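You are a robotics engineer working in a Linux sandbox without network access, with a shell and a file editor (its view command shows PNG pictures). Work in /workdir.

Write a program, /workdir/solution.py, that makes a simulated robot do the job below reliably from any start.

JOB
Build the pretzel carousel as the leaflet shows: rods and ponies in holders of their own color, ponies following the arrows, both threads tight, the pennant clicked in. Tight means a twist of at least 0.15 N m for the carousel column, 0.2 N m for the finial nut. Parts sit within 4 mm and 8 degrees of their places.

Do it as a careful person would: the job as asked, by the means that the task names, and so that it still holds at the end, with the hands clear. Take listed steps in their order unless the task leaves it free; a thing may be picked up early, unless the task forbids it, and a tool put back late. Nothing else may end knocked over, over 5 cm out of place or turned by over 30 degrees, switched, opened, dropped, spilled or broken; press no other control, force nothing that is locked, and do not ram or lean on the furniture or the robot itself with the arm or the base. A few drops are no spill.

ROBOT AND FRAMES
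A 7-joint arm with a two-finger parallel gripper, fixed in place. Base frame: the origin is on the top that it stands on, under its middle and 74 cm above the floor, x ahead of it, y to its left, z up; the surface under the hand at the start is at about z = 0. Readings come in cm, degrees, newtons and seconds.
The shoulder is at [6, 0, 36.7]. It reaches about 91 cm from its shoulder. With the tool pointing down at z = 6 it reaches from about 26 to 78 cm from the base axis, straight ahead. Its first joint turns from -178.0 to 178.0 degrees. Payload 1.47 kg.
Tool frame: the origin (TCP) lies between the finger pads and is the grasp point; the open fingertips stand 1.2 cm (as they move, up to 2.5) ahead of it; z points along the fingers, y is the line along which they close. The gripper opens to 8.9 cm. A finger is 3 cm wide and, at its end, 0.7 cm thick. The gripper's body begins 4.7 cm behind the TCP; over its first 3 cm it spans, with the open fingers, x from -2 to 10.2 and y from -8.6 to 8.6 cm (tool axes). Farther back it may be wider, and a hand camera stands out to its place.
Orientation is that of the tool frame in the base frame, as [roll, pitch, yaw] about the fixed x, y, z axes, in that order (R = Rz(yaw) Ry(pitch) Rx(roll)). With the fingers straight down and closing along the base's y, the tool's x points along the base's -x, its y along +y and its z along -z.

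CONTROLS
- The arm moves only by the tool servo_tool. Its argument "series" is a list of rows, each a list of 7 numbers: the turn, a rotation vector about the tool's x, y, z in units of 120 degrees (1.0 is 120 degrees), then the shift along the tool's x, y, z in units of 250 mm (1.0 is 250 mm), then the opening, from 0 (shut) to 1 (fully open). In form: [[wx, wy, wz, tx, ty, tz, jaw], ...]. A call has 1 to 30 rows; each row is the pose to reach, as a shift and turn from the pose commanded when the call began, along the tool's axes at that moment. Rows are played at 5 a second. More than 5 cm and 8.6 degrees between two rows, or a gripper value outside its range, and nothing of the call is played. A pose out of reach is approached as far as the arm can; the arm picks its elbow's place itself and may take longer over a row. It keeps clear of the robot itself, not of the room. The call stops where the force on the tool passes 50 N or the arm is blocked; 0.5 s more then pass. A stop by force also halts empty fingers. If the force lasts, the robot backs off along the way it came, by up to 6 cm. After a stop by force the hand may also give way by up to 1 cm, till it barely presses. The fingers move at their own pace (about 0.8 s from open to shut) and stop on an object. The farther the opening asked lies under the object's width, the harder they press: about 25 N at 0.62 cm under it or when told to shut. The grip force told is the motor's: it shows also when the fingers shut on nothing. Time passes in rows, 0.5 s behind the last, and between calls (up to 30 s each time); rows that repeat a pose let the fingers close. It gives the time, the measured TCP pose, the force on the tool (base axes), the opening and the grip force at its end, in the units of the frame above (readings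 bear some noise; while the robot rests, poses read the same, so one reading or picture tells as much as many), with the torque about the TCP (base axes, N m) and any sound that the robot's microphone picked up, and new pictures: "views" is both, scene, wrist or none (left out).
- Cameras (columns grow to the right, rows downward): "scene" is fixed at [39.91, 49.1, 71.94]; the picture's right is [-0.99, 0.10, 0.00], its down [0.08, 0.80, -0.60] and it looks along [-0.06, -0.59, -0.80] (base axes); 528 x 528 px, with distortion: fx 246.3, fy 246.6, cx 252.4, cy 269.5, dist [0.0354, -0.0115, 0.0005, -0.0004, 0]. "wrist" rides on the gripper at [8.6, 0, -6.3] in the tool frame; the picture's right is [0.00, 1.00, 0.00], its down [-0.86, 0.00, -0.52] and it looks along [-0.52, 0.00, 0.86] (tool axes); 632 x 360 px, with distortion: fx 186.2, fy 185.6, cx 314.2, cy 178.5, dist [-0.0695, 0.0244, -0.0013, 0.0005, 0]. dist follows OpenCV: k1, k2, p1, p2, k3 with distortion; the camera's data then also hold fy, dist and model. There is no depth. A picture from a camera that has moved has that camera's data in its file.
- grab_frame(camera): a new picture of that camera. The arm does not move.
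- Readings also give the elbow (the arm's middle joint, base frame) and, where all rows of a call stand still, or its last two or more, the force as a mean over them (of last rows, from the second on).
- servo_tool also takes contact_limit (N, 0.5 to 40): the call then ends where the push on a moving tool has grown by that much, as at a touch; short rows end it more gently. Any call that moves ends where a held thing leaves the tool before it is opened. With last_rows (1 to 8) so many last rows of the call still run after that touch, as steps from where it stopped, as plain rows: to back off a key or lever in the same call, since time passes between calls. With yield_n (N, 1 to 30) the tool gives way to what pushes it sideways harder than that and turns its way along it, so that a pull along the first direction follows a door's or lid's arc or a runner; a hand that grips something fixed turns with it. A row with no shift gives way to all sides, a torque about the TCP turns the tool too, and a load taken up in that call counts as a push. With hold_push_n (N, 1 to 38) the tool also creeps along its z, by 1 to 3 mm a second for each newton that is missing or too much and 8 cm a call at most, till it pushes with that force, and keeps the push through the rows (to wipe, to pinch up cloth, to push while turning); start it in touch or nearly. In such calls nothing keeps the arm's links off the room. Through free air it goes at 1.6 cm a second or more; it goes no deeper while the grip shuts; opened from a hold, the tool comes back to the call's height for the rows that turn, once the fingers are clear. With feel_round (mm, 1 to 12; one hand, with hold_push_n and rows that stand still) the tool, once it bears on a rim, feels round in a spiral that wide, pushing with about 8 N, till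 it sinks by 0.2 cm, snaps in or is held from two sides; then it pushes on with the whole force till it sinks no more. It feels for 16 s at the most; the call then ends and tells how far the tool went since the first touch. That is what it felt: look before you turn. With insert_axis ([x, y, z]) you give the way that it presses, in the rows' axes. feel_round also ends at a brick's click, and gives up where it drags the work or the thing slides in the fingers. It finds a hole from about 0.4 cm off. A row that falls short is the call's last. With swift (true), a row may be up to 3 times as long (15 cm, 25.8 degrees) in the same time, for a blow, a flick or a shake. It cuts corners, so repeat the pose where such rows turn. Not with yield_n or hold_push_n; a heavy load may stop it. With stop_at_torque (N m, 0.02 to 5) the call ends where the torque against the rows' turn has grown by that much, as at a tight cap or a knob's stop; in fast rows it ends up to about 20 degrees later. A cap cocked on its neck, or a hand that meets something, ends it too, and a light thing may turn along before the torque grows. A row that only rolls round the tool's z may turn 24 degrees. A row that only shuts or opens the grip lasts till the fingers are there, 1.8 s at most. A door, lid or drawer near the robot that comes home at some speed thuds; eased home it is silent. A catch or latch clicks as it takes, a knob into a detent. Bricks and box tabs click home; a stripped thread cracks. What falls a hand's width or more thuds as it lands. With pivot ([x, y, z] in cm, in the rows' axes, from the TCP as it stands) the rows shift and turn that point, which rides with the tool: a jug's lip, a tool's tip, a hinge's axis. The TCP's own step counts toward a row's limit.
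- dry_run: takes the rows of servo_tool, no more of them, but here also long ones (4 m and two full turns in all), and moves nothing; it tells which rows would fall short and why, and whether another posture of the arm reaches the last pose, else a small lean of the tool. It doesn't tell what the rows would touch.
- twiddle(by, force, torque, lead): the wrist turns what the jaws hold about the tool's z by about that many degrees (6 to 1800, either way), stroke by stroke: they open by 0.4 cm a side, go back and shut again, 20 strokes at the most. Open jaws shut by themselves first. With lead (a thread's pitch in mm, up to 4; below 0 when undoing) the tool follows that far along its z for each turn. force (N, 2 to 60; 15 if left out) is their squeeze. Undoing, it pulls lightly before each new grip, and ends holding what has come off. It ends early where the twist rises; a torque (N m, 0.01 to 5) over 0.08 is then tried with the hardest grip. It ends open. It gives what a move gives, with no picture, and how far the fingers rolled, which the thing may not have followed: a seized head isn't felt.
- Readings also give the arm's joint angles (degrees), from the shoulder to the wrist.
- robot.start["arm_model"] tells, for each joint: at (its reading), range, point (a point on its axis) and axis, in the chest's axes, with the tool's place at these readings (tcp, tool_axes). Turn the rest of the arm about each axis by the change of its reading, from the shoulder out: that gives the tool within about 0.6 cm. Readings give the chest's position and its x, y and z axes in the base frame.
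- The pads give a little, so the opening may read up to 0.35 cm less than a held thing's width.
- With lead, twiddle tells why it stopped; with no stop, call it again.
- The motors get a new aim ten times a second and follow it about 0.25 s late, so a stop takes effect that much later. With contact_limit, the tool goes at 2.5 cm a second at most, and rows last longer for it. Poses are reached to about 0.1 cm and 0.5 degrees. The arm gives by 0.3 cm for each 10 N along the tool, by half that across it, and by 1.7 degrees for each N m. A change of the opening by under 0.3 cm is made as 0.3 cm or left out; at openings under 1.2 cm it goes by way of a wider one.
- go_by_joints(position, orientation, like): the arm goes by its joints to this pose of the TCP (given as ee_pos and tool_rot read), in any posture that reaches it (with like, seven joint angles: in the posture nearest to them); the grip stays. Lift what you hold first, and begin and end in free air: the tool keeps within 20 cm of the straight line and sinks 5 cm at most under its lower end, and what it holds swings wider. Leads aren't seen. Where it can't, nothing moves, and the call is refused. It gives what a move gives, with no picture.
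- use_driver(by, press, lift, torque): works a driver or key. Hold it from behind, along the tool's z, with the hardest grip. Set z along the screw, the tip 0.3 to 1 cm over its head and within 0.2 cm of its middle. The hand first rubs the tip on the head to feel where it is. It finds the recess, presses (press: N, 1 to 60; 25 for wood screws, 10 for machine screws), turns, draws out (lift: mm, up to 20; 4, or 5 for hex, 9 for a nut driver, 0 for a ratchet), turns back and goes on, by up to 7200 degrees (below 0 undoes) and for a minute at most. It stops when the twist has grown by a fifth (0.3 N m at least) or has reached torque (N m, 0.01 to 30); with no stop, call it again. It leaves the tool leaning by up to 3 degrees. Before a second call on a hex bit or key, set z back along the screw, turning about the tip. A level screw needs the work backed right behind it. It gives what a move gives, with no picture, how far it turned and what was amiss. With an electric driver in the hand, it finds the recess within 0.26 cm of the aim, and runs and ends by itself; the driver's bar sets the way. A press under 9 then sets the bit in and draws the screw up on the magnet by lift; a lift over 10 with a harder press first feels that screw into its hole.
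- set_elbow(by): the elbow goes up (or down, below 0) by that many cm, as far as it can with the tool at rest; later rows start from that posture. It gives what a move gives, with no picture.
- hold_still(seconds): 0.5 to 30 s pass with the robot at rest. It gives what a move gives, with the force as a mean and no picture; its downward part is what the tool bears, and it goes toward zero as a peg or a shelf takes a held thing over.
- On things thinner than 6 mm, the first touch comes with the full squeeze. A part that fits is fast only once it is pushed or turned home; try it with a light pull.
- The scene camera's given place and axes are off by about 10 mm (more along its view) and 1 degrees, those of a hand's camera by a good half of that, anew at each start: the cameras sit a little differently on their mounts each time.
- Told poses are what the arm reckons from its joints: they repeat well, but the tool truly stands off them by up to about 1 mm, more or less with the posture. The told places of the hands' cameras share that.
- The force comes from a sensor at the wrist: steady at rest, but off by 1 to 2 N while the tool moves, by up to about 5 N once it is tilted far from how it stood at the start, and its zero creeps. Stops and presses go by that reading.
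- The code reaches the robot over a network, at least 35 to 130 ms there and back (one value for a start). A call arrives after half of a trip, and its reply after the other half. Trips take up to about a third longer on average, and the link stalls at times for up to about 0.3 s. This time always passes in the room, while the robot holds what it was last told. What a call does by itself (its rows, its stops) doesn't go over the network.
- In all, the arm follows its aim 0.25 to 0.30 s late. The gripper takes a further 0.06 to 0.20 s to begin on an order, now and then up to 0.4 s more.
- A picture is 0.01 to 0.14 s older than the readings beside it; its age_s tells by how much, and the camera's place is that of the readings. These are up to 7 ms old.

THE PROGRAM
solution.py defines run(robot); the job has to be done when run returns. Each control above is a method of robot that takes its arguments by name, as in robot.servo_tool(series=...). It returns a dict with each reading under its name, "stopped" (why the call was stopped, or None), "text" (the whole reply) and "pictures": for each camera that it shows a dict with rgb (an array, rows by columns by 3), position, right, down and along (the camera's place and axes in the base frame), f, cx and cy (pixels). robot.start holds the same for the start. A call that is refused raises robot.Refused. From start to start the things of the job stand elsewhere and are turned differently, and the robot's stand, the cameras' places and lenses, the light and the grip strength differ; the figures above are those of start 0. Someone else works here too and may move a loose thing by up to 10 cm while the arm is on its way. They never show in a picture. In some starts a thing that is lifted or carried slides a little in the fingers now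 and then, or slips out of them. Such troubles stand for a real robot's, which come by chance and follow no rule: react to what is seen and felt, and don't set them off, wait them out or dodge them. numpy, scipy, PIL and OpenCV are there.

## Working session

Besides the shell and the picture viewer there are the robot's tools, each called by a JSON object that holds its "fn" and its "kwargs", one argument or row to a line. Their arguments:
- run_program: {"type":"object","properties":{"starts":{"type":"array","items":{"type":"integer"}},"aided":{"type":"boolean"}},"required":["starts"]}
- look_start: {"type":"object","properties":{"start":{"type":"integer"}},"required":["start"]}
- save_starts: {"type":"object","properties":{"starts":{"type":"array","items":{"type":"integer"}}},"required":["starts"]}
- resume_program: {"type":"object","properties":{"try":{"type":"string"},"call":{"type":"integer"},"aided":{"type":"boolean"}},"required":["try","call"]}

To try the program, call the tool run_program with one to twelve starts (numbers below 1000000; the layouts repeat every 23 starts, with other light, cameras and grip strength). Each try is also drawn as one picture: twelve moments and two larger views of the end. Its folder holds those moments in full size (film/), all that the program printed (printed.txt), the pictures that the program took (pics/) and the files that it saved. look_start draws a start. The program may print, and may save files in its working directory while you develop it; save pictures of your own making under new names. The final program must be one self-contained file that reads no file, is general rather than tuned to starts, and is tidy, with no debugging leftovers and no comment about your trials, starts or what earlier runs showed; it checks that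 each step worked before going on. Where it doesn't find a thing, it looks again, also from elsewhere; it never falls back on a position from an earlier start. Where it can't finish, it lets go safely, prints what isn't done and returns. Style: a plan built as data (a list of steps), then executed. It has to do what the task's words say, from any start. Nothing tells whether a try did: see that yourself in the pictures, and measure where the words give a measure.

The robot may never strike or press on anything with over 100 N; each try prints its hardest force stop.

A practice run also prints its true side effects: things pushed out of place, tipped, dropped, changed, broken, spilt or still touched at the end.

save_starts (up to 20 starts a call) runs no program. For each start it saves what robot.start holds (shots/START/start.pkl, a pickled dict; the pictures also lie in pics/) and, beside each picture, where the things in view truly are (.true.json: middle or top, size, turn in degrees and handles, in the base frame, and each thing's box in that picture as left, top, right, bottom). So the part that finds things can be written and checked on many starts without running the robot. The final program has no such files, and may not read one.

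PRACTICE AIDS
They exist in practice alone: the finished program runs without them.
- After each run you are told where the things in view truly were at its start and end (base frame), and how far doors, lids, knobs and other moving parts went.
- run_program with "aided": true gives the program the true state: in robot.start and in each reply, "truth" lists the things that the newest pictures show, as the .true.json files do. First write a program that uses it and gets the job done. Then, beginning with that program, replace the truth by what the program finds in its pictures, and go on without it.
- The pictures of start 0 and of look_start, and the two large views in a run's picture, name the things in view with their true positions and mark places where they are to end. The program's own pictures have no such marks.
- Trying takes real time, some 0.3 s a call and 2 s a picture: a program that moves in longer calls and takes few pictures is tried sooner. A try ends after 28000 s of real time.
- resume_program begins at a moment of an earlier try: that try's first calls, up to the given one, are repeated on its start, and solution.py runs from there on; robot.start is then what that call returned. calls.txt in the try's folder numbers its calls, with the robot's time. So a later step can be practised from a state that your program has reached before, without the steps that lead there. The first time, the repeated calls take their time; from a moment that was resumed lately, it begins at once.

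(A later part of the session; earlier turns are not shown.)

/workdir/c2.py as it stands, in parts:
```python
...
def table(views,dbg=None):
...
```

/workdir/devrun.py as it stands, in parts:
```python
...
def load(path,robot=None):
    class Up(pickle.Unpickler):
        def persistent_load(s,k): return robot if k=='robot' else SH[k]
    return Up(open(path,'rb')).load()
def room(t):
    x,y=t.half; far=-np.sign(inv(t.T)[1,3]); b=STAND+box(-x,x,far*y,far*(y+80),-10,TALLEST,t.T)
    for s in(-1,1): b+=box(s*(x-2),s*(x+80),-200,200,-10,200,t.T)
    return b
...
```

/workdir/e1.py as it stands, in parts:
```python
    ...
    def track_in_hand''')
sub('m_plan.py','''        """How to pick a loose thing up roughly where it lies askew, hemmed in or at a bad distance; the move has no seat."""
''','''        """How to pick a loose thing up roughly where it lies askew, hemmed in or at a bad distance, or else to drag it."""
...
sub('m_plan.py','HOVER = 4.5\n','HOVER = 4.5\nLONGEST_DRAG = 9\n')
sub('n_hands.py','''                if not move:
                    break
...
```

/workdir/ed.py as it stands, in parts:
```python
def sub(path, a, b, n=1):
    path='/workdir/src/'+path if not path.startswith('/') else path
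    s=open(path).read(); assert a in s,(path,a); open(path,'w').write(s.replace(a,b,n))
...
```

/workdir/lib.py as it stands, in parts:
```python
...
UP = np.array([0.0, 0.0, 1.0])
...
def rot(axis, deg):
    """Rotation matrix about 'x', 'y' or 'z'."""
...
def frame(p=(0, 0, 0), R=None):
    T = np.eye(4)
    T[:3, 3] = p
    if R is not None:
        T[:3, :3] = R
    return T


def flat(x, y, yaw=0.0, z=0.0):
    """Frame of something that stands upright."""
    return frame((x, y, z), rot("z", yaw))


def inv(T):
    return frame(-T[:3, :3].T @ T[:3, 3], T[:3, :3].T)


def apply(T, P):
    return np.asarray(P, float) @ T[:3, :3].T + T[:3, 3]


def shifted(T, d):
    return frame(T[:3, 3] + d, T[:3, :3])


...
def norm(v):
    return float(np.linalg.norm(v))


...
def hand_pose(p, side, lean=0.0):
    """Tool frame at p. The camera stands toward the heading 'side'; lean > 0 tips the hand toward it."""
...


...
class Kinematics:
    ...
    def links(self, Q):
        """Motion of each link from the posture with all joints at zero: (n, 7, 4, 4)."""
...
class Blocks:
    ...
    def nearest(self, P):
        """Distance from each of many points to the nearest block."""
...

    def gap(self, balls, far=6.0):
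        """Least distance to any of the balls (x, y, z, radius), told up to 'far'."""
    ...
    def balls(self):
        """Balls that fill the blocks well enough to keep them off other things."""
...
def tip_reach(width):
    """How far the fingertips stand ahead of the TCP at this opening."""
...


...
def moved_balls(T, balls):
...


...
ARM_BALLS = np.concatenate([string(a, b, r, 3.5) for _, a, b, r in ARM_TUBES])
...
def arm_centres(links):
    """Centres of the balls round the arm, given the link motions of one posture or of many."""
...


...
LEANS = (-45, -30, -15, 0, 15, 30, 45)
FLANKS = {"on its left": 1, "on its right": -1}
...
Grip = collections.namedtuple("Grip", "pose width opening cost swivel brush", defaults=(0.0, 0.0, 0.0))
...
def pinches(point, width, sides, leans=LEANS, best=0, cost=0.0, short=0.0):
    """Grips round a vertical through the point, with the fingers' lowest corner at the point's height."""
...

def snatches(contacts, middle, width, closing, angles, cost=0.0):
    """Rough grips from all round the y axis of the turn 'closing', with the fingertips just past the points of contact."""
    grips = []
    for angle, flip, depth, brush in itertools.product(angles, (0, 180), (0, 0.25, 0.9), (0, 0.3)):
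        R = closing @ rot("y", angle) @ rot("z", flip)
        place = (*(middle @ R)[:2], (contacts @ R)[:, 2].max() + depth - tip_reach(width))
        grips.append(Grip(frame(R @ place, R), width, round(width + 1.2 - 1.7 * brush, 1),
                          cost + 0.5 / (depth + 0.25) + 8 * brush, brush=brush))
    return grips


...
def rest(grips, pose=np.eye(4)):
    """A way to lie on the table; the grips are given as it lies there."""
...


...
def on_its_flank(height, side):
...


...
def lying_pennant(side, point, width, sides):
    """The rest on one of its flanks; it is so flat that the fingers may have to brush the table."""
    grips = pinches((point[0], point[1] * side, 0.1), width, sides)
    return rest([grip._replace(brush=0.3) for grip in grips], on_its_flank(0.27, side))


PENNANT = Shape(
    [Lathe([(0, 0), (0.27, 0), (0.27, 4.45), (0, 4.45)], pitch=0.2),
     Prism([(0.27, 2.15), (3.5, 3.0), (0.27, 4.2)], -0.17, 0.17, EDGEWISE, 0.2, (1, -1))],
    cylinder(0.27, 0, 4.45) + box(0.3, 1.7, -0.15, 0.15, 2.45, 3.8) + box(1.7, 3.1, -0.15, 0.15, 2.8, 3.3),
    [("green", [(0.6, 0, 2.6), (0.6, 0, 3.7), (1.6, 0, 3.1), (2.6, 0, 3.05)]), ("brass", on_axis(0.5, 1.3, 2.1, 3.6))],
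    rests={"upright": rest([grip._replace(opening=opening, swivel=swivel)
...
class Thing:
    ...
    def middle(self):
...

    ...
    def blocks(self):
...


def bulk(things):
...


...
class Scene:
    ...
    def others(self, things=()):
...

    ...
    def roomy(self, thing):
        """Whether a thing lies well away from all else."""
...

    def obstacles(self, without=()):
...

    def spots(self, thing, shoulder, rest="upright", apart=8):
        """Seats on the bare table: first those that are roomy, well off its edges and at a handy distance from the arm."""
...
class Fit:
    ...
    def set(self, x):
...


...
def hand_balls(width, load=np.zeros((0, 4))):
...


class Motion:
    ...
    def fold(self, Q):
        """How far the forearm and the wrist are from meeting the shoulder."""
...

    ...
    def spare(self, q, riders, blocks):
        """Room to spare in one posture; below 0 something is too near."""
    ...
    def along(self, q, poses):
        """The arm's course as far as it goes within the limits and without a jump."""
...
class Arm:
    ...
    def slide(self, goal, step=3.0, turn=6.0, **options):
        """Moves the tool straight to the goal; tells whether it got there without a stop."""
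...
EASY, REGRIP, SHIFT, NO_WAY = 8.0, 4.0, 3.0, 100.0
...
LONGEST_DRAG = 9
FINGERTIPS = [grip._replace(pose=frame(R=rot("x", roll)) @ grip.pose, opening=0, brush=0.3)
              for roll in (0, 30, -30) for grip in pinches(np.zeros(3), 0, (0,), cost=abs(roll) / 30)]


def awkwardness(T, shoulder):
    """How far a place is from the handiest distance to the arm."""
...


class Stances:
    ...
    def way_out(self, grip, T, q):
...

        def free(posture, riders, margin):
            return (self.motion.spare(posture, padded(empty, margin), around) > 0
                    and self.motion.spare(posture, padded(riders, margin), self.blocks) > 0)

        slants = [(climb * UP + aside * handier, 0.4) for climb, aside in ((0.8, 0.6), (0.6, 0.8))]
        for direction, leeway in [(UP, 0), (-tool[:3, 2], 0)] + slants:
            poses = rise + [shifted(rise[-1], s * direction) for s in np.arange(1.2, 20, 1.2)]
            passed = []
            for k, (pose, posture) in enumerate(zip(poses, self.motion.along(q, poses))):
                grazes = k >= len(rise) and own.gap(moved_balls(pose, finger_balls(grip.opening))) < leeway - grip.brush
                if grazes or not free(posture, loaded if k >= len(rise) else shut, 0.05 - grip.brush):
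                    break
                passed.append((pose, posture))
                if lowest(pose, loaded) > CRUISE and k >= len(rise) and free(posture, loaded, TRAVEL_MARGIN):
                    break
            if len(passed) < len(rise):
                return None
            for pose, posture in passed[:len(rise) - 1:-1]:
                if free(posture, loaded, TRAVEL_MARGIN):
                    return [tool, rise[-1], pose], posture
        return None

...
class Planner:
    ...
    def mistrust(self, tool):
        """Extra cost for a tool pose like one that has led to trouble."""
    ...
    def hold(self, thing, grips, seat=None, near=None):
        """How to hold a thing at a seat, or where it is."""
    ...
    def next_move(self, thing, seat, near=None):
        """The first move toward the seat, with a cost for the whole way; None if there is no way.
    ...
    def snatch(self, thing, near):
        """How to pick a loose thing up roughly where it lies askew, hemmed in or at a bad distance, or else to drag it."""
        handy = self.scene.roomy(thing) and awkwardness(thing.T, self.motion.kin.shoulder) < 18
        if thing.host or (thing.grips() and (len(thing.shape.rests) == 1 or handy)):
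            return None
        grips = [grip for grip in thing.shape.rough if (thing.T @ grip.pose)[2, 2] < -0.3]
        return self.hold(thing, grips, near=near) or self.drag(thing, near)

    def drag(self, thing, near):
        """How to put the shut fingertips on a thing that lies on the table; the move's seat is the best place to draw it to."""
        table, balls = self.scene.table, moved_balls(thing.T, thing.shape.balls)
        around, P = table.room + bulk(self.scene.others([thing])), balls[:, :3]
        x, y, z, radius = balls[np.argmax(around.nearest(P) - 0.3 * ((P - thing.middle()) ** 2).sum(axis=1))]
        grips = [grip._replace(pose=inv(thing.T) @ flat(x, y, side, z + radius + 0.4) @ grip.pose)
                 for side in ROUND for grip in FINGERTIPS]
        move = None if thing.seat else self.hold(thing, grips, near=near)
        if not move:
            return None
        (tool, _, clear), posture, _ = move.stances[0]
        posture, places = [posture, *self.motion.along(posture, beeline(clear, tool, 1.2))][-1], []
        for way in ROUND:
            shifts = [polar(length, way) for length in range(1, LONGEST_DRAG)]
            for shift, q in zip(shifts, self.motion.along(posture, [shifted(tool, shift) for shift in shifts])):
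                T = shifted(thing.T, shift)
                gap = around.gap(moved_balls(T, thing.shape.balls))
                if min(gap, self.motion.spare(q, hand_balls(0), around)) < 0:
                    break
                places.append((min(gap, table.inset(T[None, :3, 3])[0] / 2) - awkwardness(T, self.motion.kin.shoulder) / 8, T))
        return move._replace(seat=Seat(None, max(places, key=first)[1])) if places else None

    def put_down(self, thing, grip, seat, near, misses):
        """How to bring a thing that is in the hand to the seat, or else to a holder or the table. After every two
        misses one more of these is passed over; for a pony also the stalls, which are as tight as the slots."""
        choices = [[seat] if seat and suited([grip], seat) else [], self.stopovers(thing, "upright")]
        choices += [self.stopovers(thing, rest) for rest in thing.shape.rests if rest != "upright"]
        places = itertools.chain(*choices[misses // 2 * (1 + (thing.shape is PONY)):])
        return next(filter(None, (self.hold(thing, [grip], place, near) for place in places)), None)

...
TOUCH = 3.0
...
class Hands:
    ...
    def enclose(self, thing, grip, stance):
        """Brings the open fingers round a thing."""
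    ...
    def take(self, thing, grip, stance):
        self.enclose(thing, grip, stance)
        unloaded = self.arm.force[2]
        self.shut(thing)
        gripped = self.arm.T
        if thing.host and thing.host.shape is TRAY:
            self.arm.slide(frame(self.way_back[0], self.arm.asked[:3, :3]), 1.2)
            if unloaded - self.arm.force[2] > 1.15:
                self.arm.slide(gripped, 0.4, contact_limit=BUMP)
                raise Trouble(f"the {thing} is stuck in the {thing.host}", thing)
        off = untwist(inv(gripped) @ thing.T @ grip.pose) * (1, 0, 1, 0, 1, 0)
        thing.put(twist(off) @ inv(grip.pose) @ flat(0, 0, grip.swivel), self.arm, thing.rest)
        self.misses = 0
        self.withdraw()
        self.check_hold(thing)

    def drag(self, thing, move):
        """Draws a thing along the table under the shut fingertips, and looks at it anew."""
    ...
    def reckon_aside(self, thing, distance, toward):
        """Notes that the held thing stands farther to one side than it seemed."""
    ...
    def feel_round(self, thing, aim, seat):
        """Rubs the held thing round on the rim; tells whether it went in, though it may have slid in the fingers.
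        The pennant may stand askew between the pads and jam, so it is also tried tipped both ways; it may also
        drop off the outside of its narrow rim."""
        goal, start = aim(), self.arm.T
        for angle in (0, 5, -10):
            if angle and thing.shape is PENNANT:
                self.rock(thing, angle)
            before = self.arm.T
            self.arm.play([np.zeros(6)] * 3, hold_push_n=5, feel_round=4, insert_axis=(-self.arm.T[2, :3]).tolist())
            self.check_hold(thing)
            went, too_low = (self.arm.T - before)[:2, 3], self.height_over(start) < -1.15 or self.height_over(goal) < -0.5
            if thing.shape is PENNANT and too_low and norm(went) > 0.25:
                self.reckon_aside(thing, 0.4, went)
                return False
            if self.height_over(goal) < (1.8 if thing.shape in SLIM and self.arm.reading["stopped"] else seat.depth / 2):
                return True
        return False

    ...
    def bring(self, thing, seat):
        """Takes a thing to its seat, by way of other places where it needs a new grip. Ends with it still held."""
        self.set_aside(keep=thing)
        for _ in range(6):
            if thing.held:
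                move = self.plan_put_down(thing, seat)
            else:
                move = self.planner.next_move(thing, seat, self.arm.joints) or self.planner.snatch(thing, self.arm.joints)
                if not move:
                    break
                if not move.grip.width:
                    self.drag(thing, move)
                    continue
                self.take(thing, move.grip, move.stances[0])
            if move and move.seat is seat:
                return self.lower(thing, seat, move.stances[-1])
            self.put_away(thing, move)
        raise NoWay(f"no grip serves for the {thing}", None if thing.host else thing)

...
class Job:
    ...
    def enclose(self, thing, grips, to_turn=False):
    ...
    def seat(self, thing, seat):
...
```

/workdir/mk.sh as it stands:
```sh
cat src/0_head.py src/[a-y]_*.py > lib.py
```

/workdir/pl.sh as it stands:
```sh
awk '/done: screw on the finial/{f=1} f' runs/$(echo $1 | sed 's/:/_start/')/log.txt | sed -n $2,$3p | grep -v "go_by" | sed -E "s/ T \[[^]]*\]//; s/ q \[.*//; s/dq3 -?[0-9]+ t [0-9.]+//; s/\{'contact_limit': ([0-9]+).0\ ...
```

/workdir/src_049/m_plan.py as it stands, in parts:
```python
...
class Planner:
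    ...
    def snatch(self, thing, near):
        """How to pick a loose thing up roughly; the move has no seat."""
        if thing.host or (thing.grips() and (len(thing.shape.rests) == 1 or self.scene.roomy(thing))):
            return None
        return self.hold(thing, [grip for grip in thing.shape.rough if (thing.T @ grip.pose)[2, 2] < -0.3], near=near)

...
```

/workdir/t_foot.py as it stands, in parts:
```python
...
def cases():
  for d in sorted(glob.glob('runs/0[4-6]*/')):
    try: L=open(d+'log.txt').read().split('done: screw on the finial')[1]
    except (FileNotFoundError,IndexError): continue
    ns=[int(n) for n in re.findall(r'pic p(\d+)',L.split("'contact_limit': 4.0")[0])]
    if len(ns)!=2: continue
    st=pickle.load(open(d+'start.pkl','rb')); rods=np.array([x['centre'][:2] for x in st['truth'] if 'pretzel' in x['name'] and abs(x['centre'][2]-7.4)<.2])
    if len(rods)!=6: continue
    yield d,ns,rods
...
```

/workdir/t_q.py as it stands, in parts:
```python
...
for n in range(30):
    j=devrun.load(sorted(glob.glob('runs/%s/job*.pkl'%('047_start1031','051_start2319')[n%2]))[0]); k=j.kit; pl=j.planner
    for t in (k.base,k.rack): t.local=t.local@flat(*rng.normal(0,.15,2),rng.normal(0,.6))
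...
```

View /workdir/v/a.png

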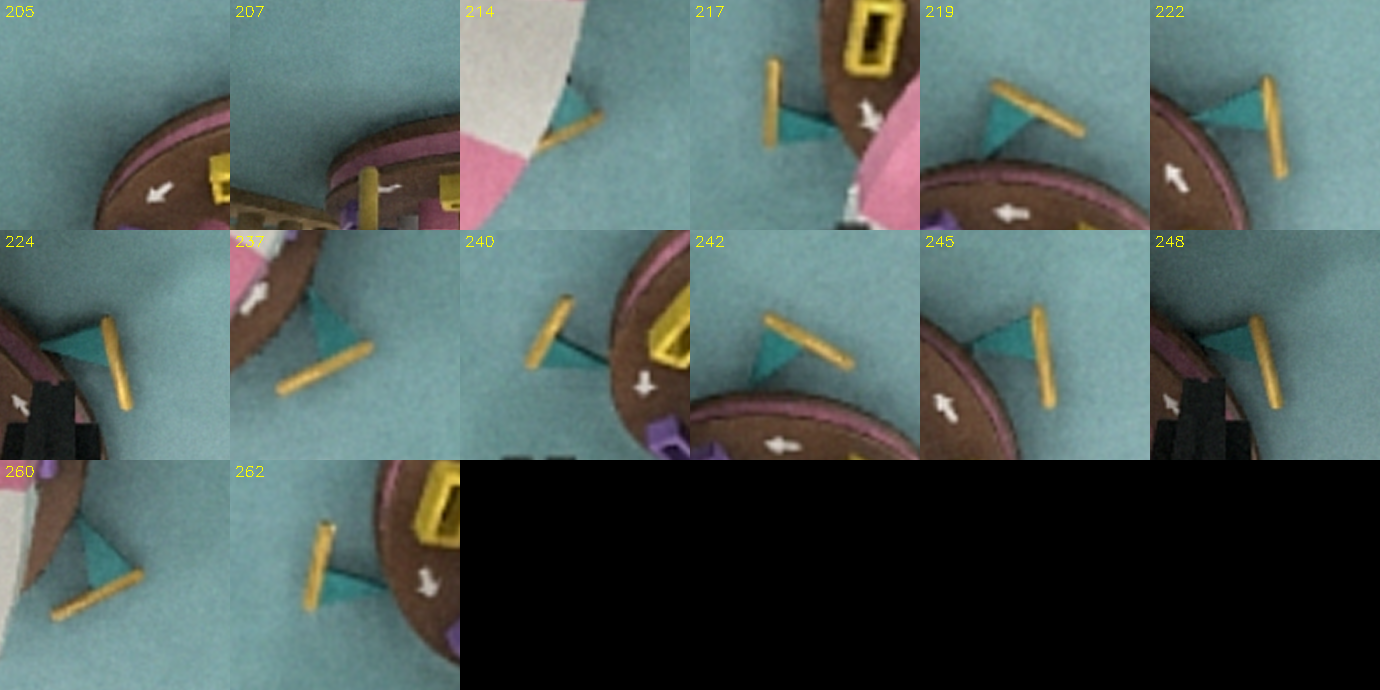

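```bash
cd /workdir && awk '/done: screw on the finial/{f=1} f' runs/069_start1080/log.txt | sed -n 108,175p | grep -v "fit \|pic \|d0.10\|d1.9" | sed -E "s/ T \[[^]]*\]//; s/like\([^)]*\)//; s/ t [0-9.]+//; s/\{'contact_limit': ([0-9]+).0\}/L\1/; s/servo //" | cut -c1-165 | sed -n 5,45p
```

```text
298 go_by  dq 3  [42.5, 24.71, 18.92] [-179.8, -15.1, -79.8] F [-0.9, 0.3, 0.4] w 0.0 q [42, 12, -3, 127, -16, 50, 131]
300 go_by  dq 1  [46.77, 29.44, 17.94] [-180.0, 0.1, 40.1] F [-0.8, 0.3, 0.7] w 0.0 q [34, 18, 1, 120, -1, 42, -4]
302 go_by  dq 6  [36.89, 27.74, 17.98] [-179.7, -0.1, 160.1] F [-0.6, 0.3, 0.6] w 0.0 q [36, 4, 6, 139, -1, 37, -118]
   locate pennant 3 conv 0.83 tilt 90 
304  n1 d0.00 dq3 0 [36.9, 27.74, 17.97] [-179.7, -0.1, 160.0] F [-0.6, 0.2, 0.6] w 0.0 q [36, 4, 6, 139, -1, 37, -117]
305 go_by  dq 2  [36.4, 21.72, 20.39] [-179.9, 14.8, 105.2] F [-0.6, 0.2, 0.6] w 0.0 q [37, -2, 5, 141, -17, 49, -51]
307 L7 n6 d13.10 dq3 -3 [36.55, 21.77, 7.28] [-179.8, 14.8, 104.8] F [-0.9, 0.2, 0.5] w 0.0 q [37, 20, 2, 141, -30, 29, -38]
309 L7 n2 d2.50 dq3 -2 [36.51, 21.75, 4.76] [-179.8, 14.8, 104.8] F [-0.7, -0.1, 0.3] w 0.0 q [38, 25, 0, 140, -33, 26, -35]
310 L4 n4 d1.00 dq3 -1 [36.49, 21.77, 3.75] [-179.8, 14.8, 104.8] F [-0.9, 0.0, 0.6] w 0.0 q [39, 27, -1, 139, -34, 24, -34]
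320 L14 n18 d8.00 dq3 3 [42.2, 27.42, 2.76] [179.9, 15.1, 104.7] F [-0.8, -0.1, 0.3] w 0.0 q [38, 36, 2, 122, -30, 32, -38]
321  n3 d1.40 dq3 1 [42.17, 27.41, 4.19] [179.9, 15.1, 104.7] F [-0.5, 0.0, 0.4] w 0.0 q [38, 34, 3, 123, -29, 33, -38]
322  n8 d8.04 dq3 -3 [36.44, 21.79, 4.69] [179.9, 15.0, 104.7] F [-0.6, 0.1, 0.5] w 0.0 q [38, 25, 1, 140, -34, 26, -34]
323  n15 d15.60 dq3 7 [36.39, 21.73, 20.34] [179.9, 15.0, 104.7] F [-0.6, 0.0, 0.3] w 0.0 q [35, -2, 8, 141, -18, 49, -50]
324 go_by  dq 1  [42.47, 24.62, 18.86] [179.9, -15.1, -79.9] F [-0.9, 0.2, 0.4] w 0.0 q [39, 12, 1, 127, -17, 51, 131]
326 go_by  dq 1  [46.76, 29.47, 17.94] [-179.9, -0.1, 40.2] F [-0.5, 0.1, 0.5] w 0.0 q [35, 18, 1, 120, 0, 42, -4]
328 go_by  dq 10  [36.79, 27.68, 17.97] [179.8, -0.1, 159.8] F [-0.7, 0.1, 0.5] w 0.0 q [32, 4, 10, 140, -1, 36, -117]
   locate pennant 3 conv 0.85 tilt 90 
330  n1 d0.00 dq3 0 [36.78, 27.69, 17.95] [179.8, -0.1, 159.8] F [-0.6, 0.4, 0.4] w 0.0 q [32, 4, 10, 140, -1, 36, -117]
331 go_by  dq 2  [36.32, 21.56, 20.37] [179.9, 14.8, 104.9] F [-0.5, 0.1, 0.5] w 0.0 q [33, -2, 9, 141, -17, 49, -51]
333 L7 n6 d13.10 dq3 -4 [36.42, 21.53, 7.22] [-179.9, 14.9, 105.5] F [-0.3, 0.1, 0.6] w 0.0 q [34, 20, 5, 141, -33, 29, -37]
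335 L7 n2 d2.50 dq3 -4 [36.38, 21.55, 4.79] [-179.9, 14.9, 106.4] F [-0.6, 0.2, 0.5] w 0.0 q [37, 24, 1, 140, -35, 25, -35]
336 L4 n4 d1.00 dq3 -1 [36.39, 21.56, 3.75] [-179.9, 14.9, 106.4] F [-0.6, 0.0, 0.7] w 0.0 q [38, 26, 0, 140, -36, 24, -34]
346 L14 n17 d8.00 dq3 4 [42.01, 27.27, 2.77] [-179.8, 14.9, 106.4] F [-0.8, -0.1, 0.7] w 0.0 q [37, 36, 4, 123, -32, 31, -38]
347  n3 d1.41 dq3 1 [42.02, 27.25, 4.23] [-179.9, 14.9, 106.4] F [-0.6, -0.2, 0.5] w 0.0 q [36, 34, 4, 124, -31, 33, -39]
348  n8 d8.02 dq3 -2 [36.32, 21.62, 4.75] [-179.9, 14.9, 106.4] F [-0.6, 0.2, 0.5] w 0.0 q [36, 24, 2, 140, -36, 25, -34]
349  n15 d15.60 dq3 7 [36.3, 21.6, 20.3] [-179.9, 14.9, 106.4] F [-0.5, -0.1, 0.4] w 0.0 q [33, -2, 9, 141, -17, 49, -52]
350 go_by  dq 3  [42.36, 24.5, 18.86] [179.9, -15.1, -80.0] F [-0.9, 0.1, 0.5] w 0.0 q [37, 11, 3, 127, -18, 51, 132]
352 go_by  dq 4  [46.61, 29.28, 17.96] [179.8, 0.0, 39.8] F [-0.6, 0.2, 0.7] w 0.0 q [32, 18, 4, 121, -2, 42, -3]
```

```bash
cd /workdir && grep -B5 "something is in the way" runs/069_start1080/log.txt | grep -v "fit \|pic " | sed -E "s/ T \[[^]]*\]//; s/like\([^)]*\)//; s/ t [0-9.]+//; s/\{'contact_limit': ([0-9]+).0\}/L\1/; s/servo //" | cut -c1-210 | sed -n '1,16p;50,60p'; ls runs/069_start1080 | grep ^job | tail -13 | tr '\n' ' '
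```

```text
359 go_by  dq 1  [34.6, 20.2, 19.49] [-180.0, -44.8, -31.2] F [-0.5, -0.2, 0.7] w 5.74 q [29, 32, 45, 137, 106, -71, -15]
361 L7 n6 d13.10 dq3 -5 [34.62, 20.27, 15.28] [179.6, -45.0, -31.3] F [-2.1, 1.7, 0.7] w 5.74 q [34, 40, 40, 136, 100, -71, -8]
    ['stopped in row 2: TOUCH']
## click in the pennant: something is in the way [940s]
--
364 go_by  dq 2  [34.7, 20.29, 19.4] [179.7, -45.0, -31.3] F [-0.9, -0.1, 0.0] w 5.74 q [30, 32, 44, 136, 106, -71, -16]
366 L7 n6 d13.10 dq3 -4 [34.6, 20.36, 15.17] [179.8, -45.0, -31.8] F [-1.1, 0.6, 0.8] w 5.66 q [33, 40, 41, 136, 100, -71, -8]
    ['stopped in row 2: TOUCH']
## click in the pennant: something is in the way [951s]
--
369 go_by  dq 1  [34.69, 20.26, 19.37] [179.8, -45.0, -32.3] F [-0.9, -0.1, 0.3] w 5.74 q [30, 33, 44, 136, 106, -71, -15]
371 L7 n6 d13.10 dq3 -5 [34.68, 20.34, 15.23] [179.8, -45.0, -32.3] F [-1.2, 0.4, 0.5] w 5.74 q [34, 40, 40, 136, 101, -71, -8]
    ['stopped in row 2: TOUCH']
## click in the pennant: something is in the way [962s]
--
374 go_by  dq 2  [34.71, 20.24, 19.37] [179.8, -45.0, -32.3] F [-0.8, 0.0, 0.2] w 5.74 q [30, 33, 44, 136, 106, -71, -16]
--
409 go_by  dq 3  [34.68, 20.26, 19.38] [179.8, -45.0, -32.3] F [-0.9, 0.0, 0.0] w 5.74 q [31, 33, 44, 136, 107, -71, -16]
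411 L7 n6 d13.10 dq3 -4 [34.69, 20.34, 15.21] [179.8, -45.0, -32.4] F [-1.2, 1.3, 0.8] w 5.66 q [33, 40, 40, 136, 101, -71, -8]
    ['stopped in row 2: TOUCH']
## click in the pennant: something is in the way [1055s]
--
414 go_by  dq 2  [34.64, 20.25, 19.43] [179.9, -45.0, -32.2] F [-0.9, -0.2, 0.1] w 5.74 q [30, 33, 44, 136, 106, -71, -15]
416 L7 n6 d13.10 dq3 -4 [34.67, 20.32, 15.22] [179.8, -45.0, -32.2] F [-0.9, 0.3, 0.3] w 5.74 q [34, 40, 40, 136, 101, -71, -8]
    ['stopped in row 2: TOUCH']
## click in the pennant: something is in the way [1067s]
job0172.pkl job0206.pkl job0362.pkl job0367.pkl job0372.pkl job0377.pkl job0382.pkl job0387.pkl job0392.pkl job0397.pkl job0402.pkl job0407.pkl job0412.pkl 
```

```bash
cd /workdir && sed -n 44,100p src/d_body.py; grep -n "^CANOPY" -A6 src/f_shapes.py; python3 - <<'EOF'
import devrun
from lib import *
j=devrun.load('runs/069_start1080/job0367.pkl')
R=Rotation.from_euler('xyz',[179.8,-45,-32],degrees=True).as_matrix()
for z in (19,17,16,15,14,12,10,7,4):
    T=frame((34.67,20.33,z),R); B=hand_balls(5.7); W=moved_balls(T,B); o=[]
    for t in j.scene.things:
        g=t.blocks().nearest(W[:,:3])-W[:,3]; k=g.argmin(); o.append((round(g[k],2),str(t),B[k].round(1).tolist()))
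    print(z,sorted(o)[:2])
q=np.array([33,40,41,136,100,-71,-8.]); links=j.motion.kin.links(q[None])[0]; A=np.c_[arm_centres(links),ARM_BALLS[:,3]]
print(sorted((round(t.blocks().gap(A),1),str(t)) for t in j.scene.things)[:2], j.scene.table.room.gap(A), j.motion.fold(q[None]), j.motion.spare(q,B,j.scene.obstacles()))
EOF
```

```text
@functools.lru_cache(maxsize=None)
def finger_balls(width):
    tip, inner = tip_reach(width), width / 2
    balls = [string((x, inner + 0.35, tip - 0.35), (x, inner + 0.35, tip - 3.6), 0.35, 0.6)
             for x in (-1.15, -0.4, 0.4, 1.15)]
    balls += [string((x, inner + 0.85, tip - 1.5), (x, inner + 1.1, tip - 3.8), 0.55, 0.7) for x in (-0.6, 0.6)]
    balls = np.concatenate(balls)
    return np.r_[balls, balls * (1, -1, 1, 1)]


@functools.lru_cache(maxsize=None)
def palm_balls(width):
    """The gripper without its finger pads, with the camera."""
    hinge, elbow, root = knuckle(width)
    balls = [string((0, *hinge), (0, *elbow), 0.85, 0.9), string((0, *elbow), (0, *root), 0.85, 0.9)]
    for x in (-0.65, 0.65):
        balls += [string((x, width / 2 + 1.3, hinge[1] + 1.8), (x, *hinge), 0.8, 0.9),
                  string((x, width / 2 + 1.1, hinge[1] + 1.5), (x, 2.0, -7.0), 0.7, 1.0)]
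    balls += [string((x, 0.5, -5.6), (x, 4.3, -5.6), 0.95, 1.0) for x in (-1.35, 0, 1.35)]
    balls += [string((x, 0.8, z), (x, y, z), r, 1.6) for side in (-1, 1)
              for x, y, z, r in ((0.9 * side, 3.7, -7.4, 1.7), (1.0 * side, 3.2, -10, 2.2), (1.0 * side, 2.2, -13, 2.8))]
    balls += [string((-4.4, y, -9.3), (-4.4, y, -11.5), 1.5, 1.1) for y in (0.7, 2.0)]
    balls = np.concatenate(balls)
    camera = np.r_[[[9.5, 0, -8.2, 2.5]], string((8, 0, -9.6), (3.5, 0, -13.2), 1.0, 1.2)]
    return np.r_[balls, balls * (1, -1, 1, 1), camera]


def hand_blocks(width):
    """What of the gripper stands in its own camera's picture (tool frame)."""
    tip = tip_reach(width)
    hinge, elbow, _ = knuckle(width)
    blocks = box(-2.4, 2.4, -5.4, 5.4, -15, -4.6)
    for s in (-1, 1):
        blocks += box(-1.5, 1.5, s * width / 2, s * (width / 2 + 0.8), tip - 1.2, tip)
        blocks += box(-1.5, 1.5, s * width / 2, s * (width / 2 + 1.5), tip - 4.0, tip - 0.9)
        blocks += box(-1.5, 1.5, s * min(width / 2, 1.2), s * (elbow[0] + 0.8), -9, hinge[1] + 1.4)
        blocks += box(-1.5, 1.5, s * width / 2, s * (hinge[0] + 0.4), hinge[1], tip - 3.6)
    return blocks


ARM_BALLS = np.concatenate([string(a, b, r, 3.5) for _, a, b, r in ARM_TUBES])
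ARM_LINKS = np.concatenate([[link] * len(string(a, b, r, 3.5)) for link, a, b, r in ARM_TUBES])


def arm_centres(links):
    """Centres of the balls round the arm, given the link motions of one posture or of many."""
    L = links[..., ARM_LINKS, :, :]
    return (L[..., :3, :3] @ ARM_BALLS[:, :3, None])[..., 0] + L[..., :3, 3]


181:CANOPY = Shape(
182-    [Lathe([(9.1, 0), (9.2, 0), (9.2, 1.6), (4.8, 3.9), (1.28, 4.6), (1.28, 5.8), (0.45, 5.8), (0.45, 4.6)], pitch=0.4)],
183-    stack((9.2, 0, 1.6), (8.2, 1.6, 2.5), (6.5, 2.5, 3.4), (4.8, 3.4, 4.1), (2.6, 4.1, 4.55), (1.28, 4.55, 5.8)),
184-    [("candy", np.r_[ring(3.2, 4.2, 7), ring(6, 3.3, 11)]), ("candy", ring(8.3, 2.1, 17)), ("pink", ring(7, 2.8, 21)),
185-     ("brass", ring(0.8, 5.8, 4))],
186-    turns=ROUND,
187-    rests={"upright": rest(pinches((0, 0, 4.72), 2.55, ROUND, best=-10))})
19 [(np.float64(2.61), 'canopy', [-1.2, 3.2, 1.8, 0.4]), (np.float64(7.86), 'finial nut', [1.2, 3.2, 1.8, 0.4])]
17 [(np.float64(1.25), 'canopy', [-0.4, 3.2, 1.8, 0.4]), (np.float64(8.16), 'finial nut', [1.2, 3.2, 1.8, 0.4])]
16 [(np.float64(0.6), 'canopy', [0.4, 3.2, 1.8, 0.4]), (np.float64(8.44), 'column', [1.2, 3.2, 1.8, 0.4])]
15 [(np.float64(0.04), 'canopy', [1.2, 3.2, 1.8, 0.4]), (np.float64(8.44), 'column', [1.2, 3.2, 1.8, 0.4])]
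14 [(np.float64(0.04), 'canopy', [1.2, 3.2, 1.8, 0.4]), (np.float64(8.24), 'base', [-1.2, 3.2, 1.8, 0.4])]
12 [(np.float64(0.92), 'canopy', [1.2, 3.2, 0.7, 0.4]), (np.float64(6.38), 'base', [-1.2, 3.2, 1.8, 0.4])]
10 [(np.float64(2.25), 'canopy', [1.2, 3.2, -0.4, 0.4]), (np.float64(4.62), 'base', [-1.2, 3.2, 1.8, 0.4])]
7 [(np.float64(2.46), 'base', [-0.4, 3.2, 1.8, 0.4]), (np.float64(3.29), 'canopy', [9.5, 0.0, -8.2, 2.5])]
4 [(np.float64(0.6), 'base', [0.4, 3.2, 1.8, 0.4]), (np.float64(1.2), 'canopy', [9.5, 0.0, -8.2, 2.5])]
[(6.0, 'base'), (6.0, 'blue pony')] -3.5999999999999996 [9.33157476] 0.4452412994568625
```

```bash
cd /workdir && cat > e2.py <<'EOF'
from ed import sub
sub('m_plan.py','''            passed = []
            for k, (pose, posture) in enumerate(zip(poses, self.motion.along(q, poses))):
''','''            passed, brush = [], grip.brush
            for k, (pose, posture) in enumerate(zip(poses, self.motion.along(q, poses))):
''')
sub('m_plan.py','''else shut, 0.05 - grip.brush):
                    break
                passed.append((pose, posture))
''','''else shut, 0.05 - brush):
                    break
                passed.append((pose, posture))
                if brush and free(posture, loaded, 0.3):
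                    brush = 0
''')
sub('m_plan.py','''FINGERTIPS = [grip._replace(pose=frame(R=rot("x", roll)) @ grip.pose, opening=0, brush=0.3)
              for roll in (0, 30, -30) for grip in pinches(np.zeros(3), 0, (0,), cost=abs(roll) / 30)]
''','')
sub('f_shapes.py','''def snatches(contacts''','''def touches(point):
    """Ways to put the lowest part of the shut fingers on a point."""
    return [Grip(hand_pose(point, side, lean) @ frame(R=rot("x", roll))
                 @ frame((-1.4 * np.sign(lean), -0.6 * np.sign(roll), -tip_reach(0))), 0, 0, (lean ** 2 + roll ** 2) / 900, brush=0.3)
            for side, lean, roll in itertools.product(ROUND, LEANS, (0, 30, -30))]


def snatches(contacts''')
sub('m_plan.py','''        table, balls = self.scene.table, moved_balls(thing.T, thing.shape.balls)
        around, P = table.room + bulk(self.scene.others([thing])), balls[:, :3]
        x, y, z, radius = balls[np.argmax(around.nearest(P) - 0.3 * ((P - thing.middle()) ** 2).sum(axis=1))]
        grips = [grip._replace(pose=inv(thing.T) @ flat(x, y, side, z + radius + 0.4) @ grip.pose)
                 for side in ROUND for grip in FINGERTIPS]
        move = None if thing.seat else self.hold(thing, grips, near=near)
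''','''        table, balls = self.scene.table, moved_balls(thing.T, thing.shape.balls)
        around, P = table.room + bulk(self.scene.others([thing])), apply(thing.T, thing.shape.spots[0][1])
        x, y, _ = P[np.argmax(around.nearest(P) - 0.5 * ((P - thing.middle()) ** 2).sum(axis=1))]
        grips = [grip._replace(pose=inv(thing.T) @ grip.pose) for grip in touches((x, y, balls[:, 2:].sum(axis=1).max() + 0.2))]
        move = None if thing.seat or thing.rest == "upright" else self.hold(thing, grips, near=near)
''')
sub('m_plan.py','''        """How to pick a loose thing up roughly where it lies askew, hemmed in or at a bad distance, or else to drag it."""
        handy = self.scene.roomy(thing) and awkwardness(thing.T, self.motion.kin.shoulder) < 18
        if thing.host or (thing.grips() and (len(thing.shape.rests) == 1 or handy)):
            return None
        grips = [grip for grip in thing.shape.rough if (thing.T @ grip.pose)[2, 2] < -0.3]
        return self.hold(thing, grips, near=near) or self.drag(thing, near)
''','''        """How to pick a loose thing up roughly; the move has no seat."""
        return self.hold(thing, [grip for grip in thing.shape.rough if (thing.T @ grip.pose)[2, 2] < -0.3], near=near)
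''')
sub('m_plan.py','''    def put_down(self''','''    def opening_move(self, thing, seat, near):
        """How to begin with a thing. Where a loose one lies askew, hemmed in or at a bad distance, rougher means
        take the place of those that don't serve or have failed twice."""
        means, doubted = [lambda: self.next_move(thing, seat, near)], []
        handy = self.scene.roomy(thing) and awkwardness(thing.T, self.motion.kin.shoulder) < 18
        if not (thing.host or (thing.grips() and (len(thing.shape.rests) == 1 or handy))):
            means += [lambda: self.snatch(thing, near), lambda: self.drag(thing, near)]
        for move in filter(None, (plan() for plan in means)):
            if self.mistrust(move.stances[0].path[0]) < EASY:
                return move
            doubted.append(move)
        return min(doubted, key=first, default=None)

    def put_down(self''')
sub('n_hands.py','''self.planner.next_move(thing, seat, self.arm.joints) or self.planner.snatch(thing, self.arm.joints)''','''self.planner.opening_move(thing, seat, self.arm.joints)''')
sub('n_hands.py','''        self.enclose(thing, grip, stance)
        unloaded''','''        self.enclose(thing, grip, stance)
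        if thing.shape is PENNANT and not thing.seat:
            self.arm.slide(shifted(self.arm.T, -0.7 * UP), 0.1, contact_limit=TOUCH)
        unloaded''')
sub('n_hands.py','self.reckon_aside(thing, 0.4, went)','self.reckon_aside(thing, 1 - norm(went), went)')
sub('f_shapes.py','''    """The rest on one of its flanks; it is so flat that the fingers may have to brush the table."""
    grips = pinches((point[0], point[1] * side, 0.1), width, sides)''','''    """The rest on one of its flanks; it is so flat that the fingers have to stand square on the table."""
    grips = pinches((point[0], point[1] * side, 0.1), width, sides, (0,))''')
EOF
python3 e2.py && sh mk.sh && cat > t_lie.py <<'EOF'
import devrun,sys,glob
from lib import *
seen=set()
for d in sorted(glob.glob('runs/0[4-6]*/'),reverse=True):
    n=int(d.split('start')[1][:-1])%23
    if n in seen or d[5:8] in('050','069'): continue
    for p in sorted(glob.glob(d+'job*.pkl'))[::-1][:3]:
        try: j=devrun.load(p)
        except Exception as e: break
        t=j.kit.pennant
        if not j.kit.nut.fast or t.host is not j.kit.rack: continue
        step=[s for s in j.plan if s.thing is t][0]; j.motion.caution=1.0
        try:
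            out=[]
            for leans in ((0,),(-8,8),(-15,15)):
                G=[g for side in FLANKS.values() for g in rest(pinches((1.62,3*side,.1),3.7,(90,270),leans),on_its_flank(.27,side)).grips]
                m=j.planner.hold(t,G[:len(G)//2],step.seat); out.append(m and round(float(m.cost),1))
        except Exception as e: print(d,repr(e)); break
        print(n,d,j.kit.base.T[:2,3].round(),out); seen.add(n); break
EOF
(python3 t_drag.py runs/065_start1034/job0851.pkl > /dev/null 2>&1 &) ; python3 t_lie.py
```

```text
18 runs/065_start2318/ [38. -2.] [1.3, 1.4, 1.3]
9 runs/065_start1067/ [ 34. -29.] [0.8, 1.0, 1.3]
8 runs/065_start1066/ [41. 24.] [0.7, 0.7, 1.3]
22 runs/065_start1034/ [39.  8.] [1.2, 1.4, 1.3]
17 runs/065_start1029/ [38. 13.] [1.0, 1.2, 1.3]
1 runs/064_start1059/ [43.  7.] [0.8, 0.8, 1.3]
4 runs/059_start1039/ [ 35. -26.] [0.8, 0.8, 1.3]
19 runs/051_start2319/ [32. 36.] [0.7, 1.4, 1.3]
14 runs/051_start2314/ [37. 16.] [1.0, 1.2, 1.3]
13 runs/051_start2313/ [40. 28.] [0.7, 0.9, 1.3]
12 runs/051_start2312/ [ 31. -31.] [0.8, 0.9, 1.3]
6 runs/051_start2306/ [  6. -49.] [0.4, 0.7, 1.3]
2 runs/051_start2302/ [26. 29.] [0.7, 1.1, 1.3]
0 runs/051_start2300/ [ -1. -38.] [0.8, 1.1, 1.3]
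21 runs/043_start251/ [47.  1.] [0.8, 1.0, 1.3]
15 runs/043_start245/ [32. 31.] [0.7, 1.0, 1.3]
20 runs/042_start250/ [ 35. -37.] [0.6, 0.8, 1.3]
16 runs/042_start246/ [35. 11.] [1.3, 1.4, 1.3]
10 runs/042_start240/ [41. 26.] [0.7, 0.9, 1.3]Traceback (most recent call last):
  File "/workdir/t_lie.py", line 11, in <module>
    if not j.kit.nut.fast or t.host is not j.kit.rack: continue
           ^^^^^^^^^^^^^^
AttributeError: 'Thing' object has no attribute 'fast'
```

```bash
cd /workdir && sh mk.sh && awk 'length>130' lib.py; python3 t_unused.py; wc -l lib.py src/*.py; diff -r src_067 src | head -400
```

```text
                 @ frame((-1.4 * np.sign(lean), -0.6 * np.sign(roll), -tip_reach(0))), 0, 0, (lean ** 2 + roll ** 2) / 900, brush=0.3)
['__add__']
  2669 lib.py
    38 src/0_head.py
   170 src/a_kin.py
   153 src/b_solids.py
   105 src/c_view.py
    94 src/d_body.py
    52 src/e_table.py
   265 src/f_shapes.py
   231 src/g_fit.py
   131 src/h_search.py
   152 src/i_motion.py
    76 src/j_arm.py
    79 src/k_mover.py
   282 src/l_eyes.py
   305 src/m_plan.py
   276 src/n_hands.py
    62 src/p_kit.py
   198 src/q_job.py
  5338 total
diff -r src_067/f_shapes.py src/f_shapes.py
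23a24,30
> def touches(point):
>     """Ways to put the lowest part of the shut fingers on a point."""
>     return [Grip(hand_pose(point, side, lean) @ frame(R=rot("x", roll))
>                  @ frame((-1.4 * np.sign(lean), -0.6 * np.sign(roll), -tip_reach(0))), 0, 0, (lean ** 2 + roll ** 2) / 900, brush=0.3)
>             for side, lean, roll in itertools.product(ROUND, LEANS, (0, 30, -30))]
> 
> 
199,200c206,207
<     """The rest on one of its flanks; it is so flat that the fingers may have to brush the table."""
<     grips = pinches((point[0], point[1] * side, 0.1), width, sides)
---
>     """The rest on one of its flanks; it is so flat that the fingers have to stand square on the table."""
>     grips = pinches((point[0], point[1] * side, 0.1), width, sides, (0,))
diff -r src_067/l_eyes.py src/l_eyes.py
120c120
<         """Keeps a thing's pose in step with the views."""
---
>         """Keeps a thing's pose in step with the views. How far away the pennant stands, its socket tells better."""
122c122
<         stands = thing.host and thing.rest == "upright"
---
>         stands, before = thing.host and thing.rest == "upright", thing.local
127a128,130
>         if stands and thing.shape is PENNANT:
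>             sight = np.cross(UP, views[0].T[:3, 0]) @ thing.host.T[:3, :3]
>             thing.local = shifted(thing.local, ((before - thing.local)[:3, 3] @ sight) * sight)
diff -r src_067/m_plan.py src/m_plan.py
9a10
> LONGEST_DRAG = 9
89c90
<             passed = []
---
>             passed, brush = [], grip.brush
92c93
<                 if grazes or not free(posture, loaded if k >= len(rise) else shut, 0.05 - grip.brush):
---
>                 if grazes or not free(posture, loaded if k >= len(rise) else shut, 0.05 - brush):
94a96,97
>                 if brush and free(posture, loaded, 0.3):
>                     brush = 0
210,213c213
<         """How to pick a loose thing up roughly where it lies askew, hemmed in or at a bad distance; the move has no seat."""
<         handy = self.scene.roomy(thing) and awkwardness(thing.T, self.motion.kin.shoulder) < 18
<         if thing.host or (thing.grips() and (len(thing.shape.rests) == 1 or handy)):
<             return None
---
>         """How to pick a loose thing up roughly; the move has no seat."""
214a215,248
> 
>     def drag(self, thing, near):
>         """How to put the shut fingertips on a thing that lies on the table; the move's seat is the best place to draw it to."""
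>         table, balls = self.scene.table, moved_balls(thing.T, thing.shape.balls)
>         around, P = table.room + bulk(self.scene.others([thing])), apply(thing.T, thing.shape.spots[0][1])
>         x, y, _ = P[np.argmax(around.nearest(P) - 0.5 * ((P - thing.middle()) ** 2).sum(axis=1))]
>         grips = [grip._replace(pose=inv(thing.T) @ grip.pose) for grip in touches((x, y, balls[:, 2:].sum(axis=1).max() + 0.2))]
>         move = None if thing.seat or thing.rest == "upright" else self.hold(thing, grips, near=near)
>         if not move:
>             return None
>         (tool, _, clear), posture, _ = move.stances[0]
>         posture, places = [posture, *self.motion.along(posture, beeline(clear, tool, 1.2))][-1], []
>         for way in ROUND:
>             shifts = [polar(length, way) for length in range(1, LONGEST_DRAG)]
>             for shift, q in zip(shifts, self.motion.along(posture, [shifted(tool, shift) for shift in shifts])):
>                 T = shifted(thing.T, shift)
>                 gap = around.gap(moved_balls(T, thing.shape.balls))
>                 if min(gap, self.motion.spare(q, hand_balls(0), around)) < 0:
>                     break
>                 places.append((min(gap, table.inset(T[None, :3, 3])[0] / 2) - awkwardness(T, self.motion.kin.shoulder) / 8, T))
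>         return move._replace(seat=Seat(None, max(places, key=first)[1])) if places else None
> 
>     def opening_move(self, thing, seat, near):
>         """How to begin with a thing. Where a loose one lies askew, hemmed in or at a bad distance, rougher means
>         take the place of those that don't serve or have failed twice."""
>         means, doubted = [lambda: self.next_move(thing, seat, near)], []
>         handy = self.scene.roomy(thing) and awkwardness(thing.T, self.motion.kin.shoulder) < 18
>         if not (thing.host or (thing.grips() and (len(thing.shape.rests) == 1 or handy))):
>             means += [lambda: self.snatch(thing, near), lambda: self.drag(thing, near)]
>         for move in filter(None, (plan() for plan in means)):
>             if self.mistrust(move.stances[0].path[0]) < EASY:
>                 return move
>             doubted.append(move)
>         return min(doubted, key=first, default=None)
diff -r src_067/n_hands.py src/n_hands.py
69a70,71
>         if thing.shape is PENNANT and not thing.seat:
>             self.arm.slide(shifted(self.arm.T, -0.7 * UP), 0.1, contact_limit=TOUCH)
83a86,96
>     def drag(self, thing, move):
>         """Draws a thing along the table under the shut fingertips, and looks at it anew."""
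>         stroke = (move.seat.pose - thing.T)[:3, 3]
>         self.enclose(thing, move.grip, move.stances[0])
>         self.press(TOUCH + 1, 1.5)
>         self.arm.slide(shifted(self.arm.asked, stroke), 0.5, contact_limit=2 * BUMP)
>         self.way_back.insert(0, self.arm.T[:3, 3] + 1.5 * UP)
>         thing.lay(shifted(thing.T, stroke))
>         self.withdraw()
>         self.eyes.locate(thing, [])
> 
116a130,133
>     def reckon_aside(self, thing, distance, toward):
>         """Notes that the held thing stands farther to one side than it seemed."""
>         thing.local = inv(self.arm.T) @ shifted(thing.T, polar(distance, heading(toward)))
> 
119,120c136,137
<         The pennant may stand askew between the pads and jam, so it is also tried tipped both ways. Where it drops off
<         the outside of its narrow rim, its foot stood farther to that side than it seemed."""
---
>         The pennant may stand askew between the pads and jam, so it is also tried tipped both ways; it may also
>         drop off the outside of its narrow rim."""
130c147
<                 thing.local = inv(self.arm.T) @ shifted(thing.T, polar(0.4, heading(went)))
---
>                 self.reckon_aside(thing, 1 - norm(went), went)
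191c208
<                 move = self.planner.next_move(thing, seat, self.arm.joints) or self.planner.snatch(thing, self.arm.joints)
---
>                 move = self.planner.opening_move(thing, seat, self.arm.joints)
193a211,213
>                 if not move.grip.width:
>                     self.drag(thing, move)
>                     continue
diff -r src_067/q_job.py src/q_job.py
118a119
>             unpressed = self.arm.force
120a122,123
>                 down_the_slope = (self.arm.force - unpressed)[:2]
>                 self.hands.reckon_aside(thing, 0.8 * (norm(down_the_slope) > 2), down_the_slope)
```

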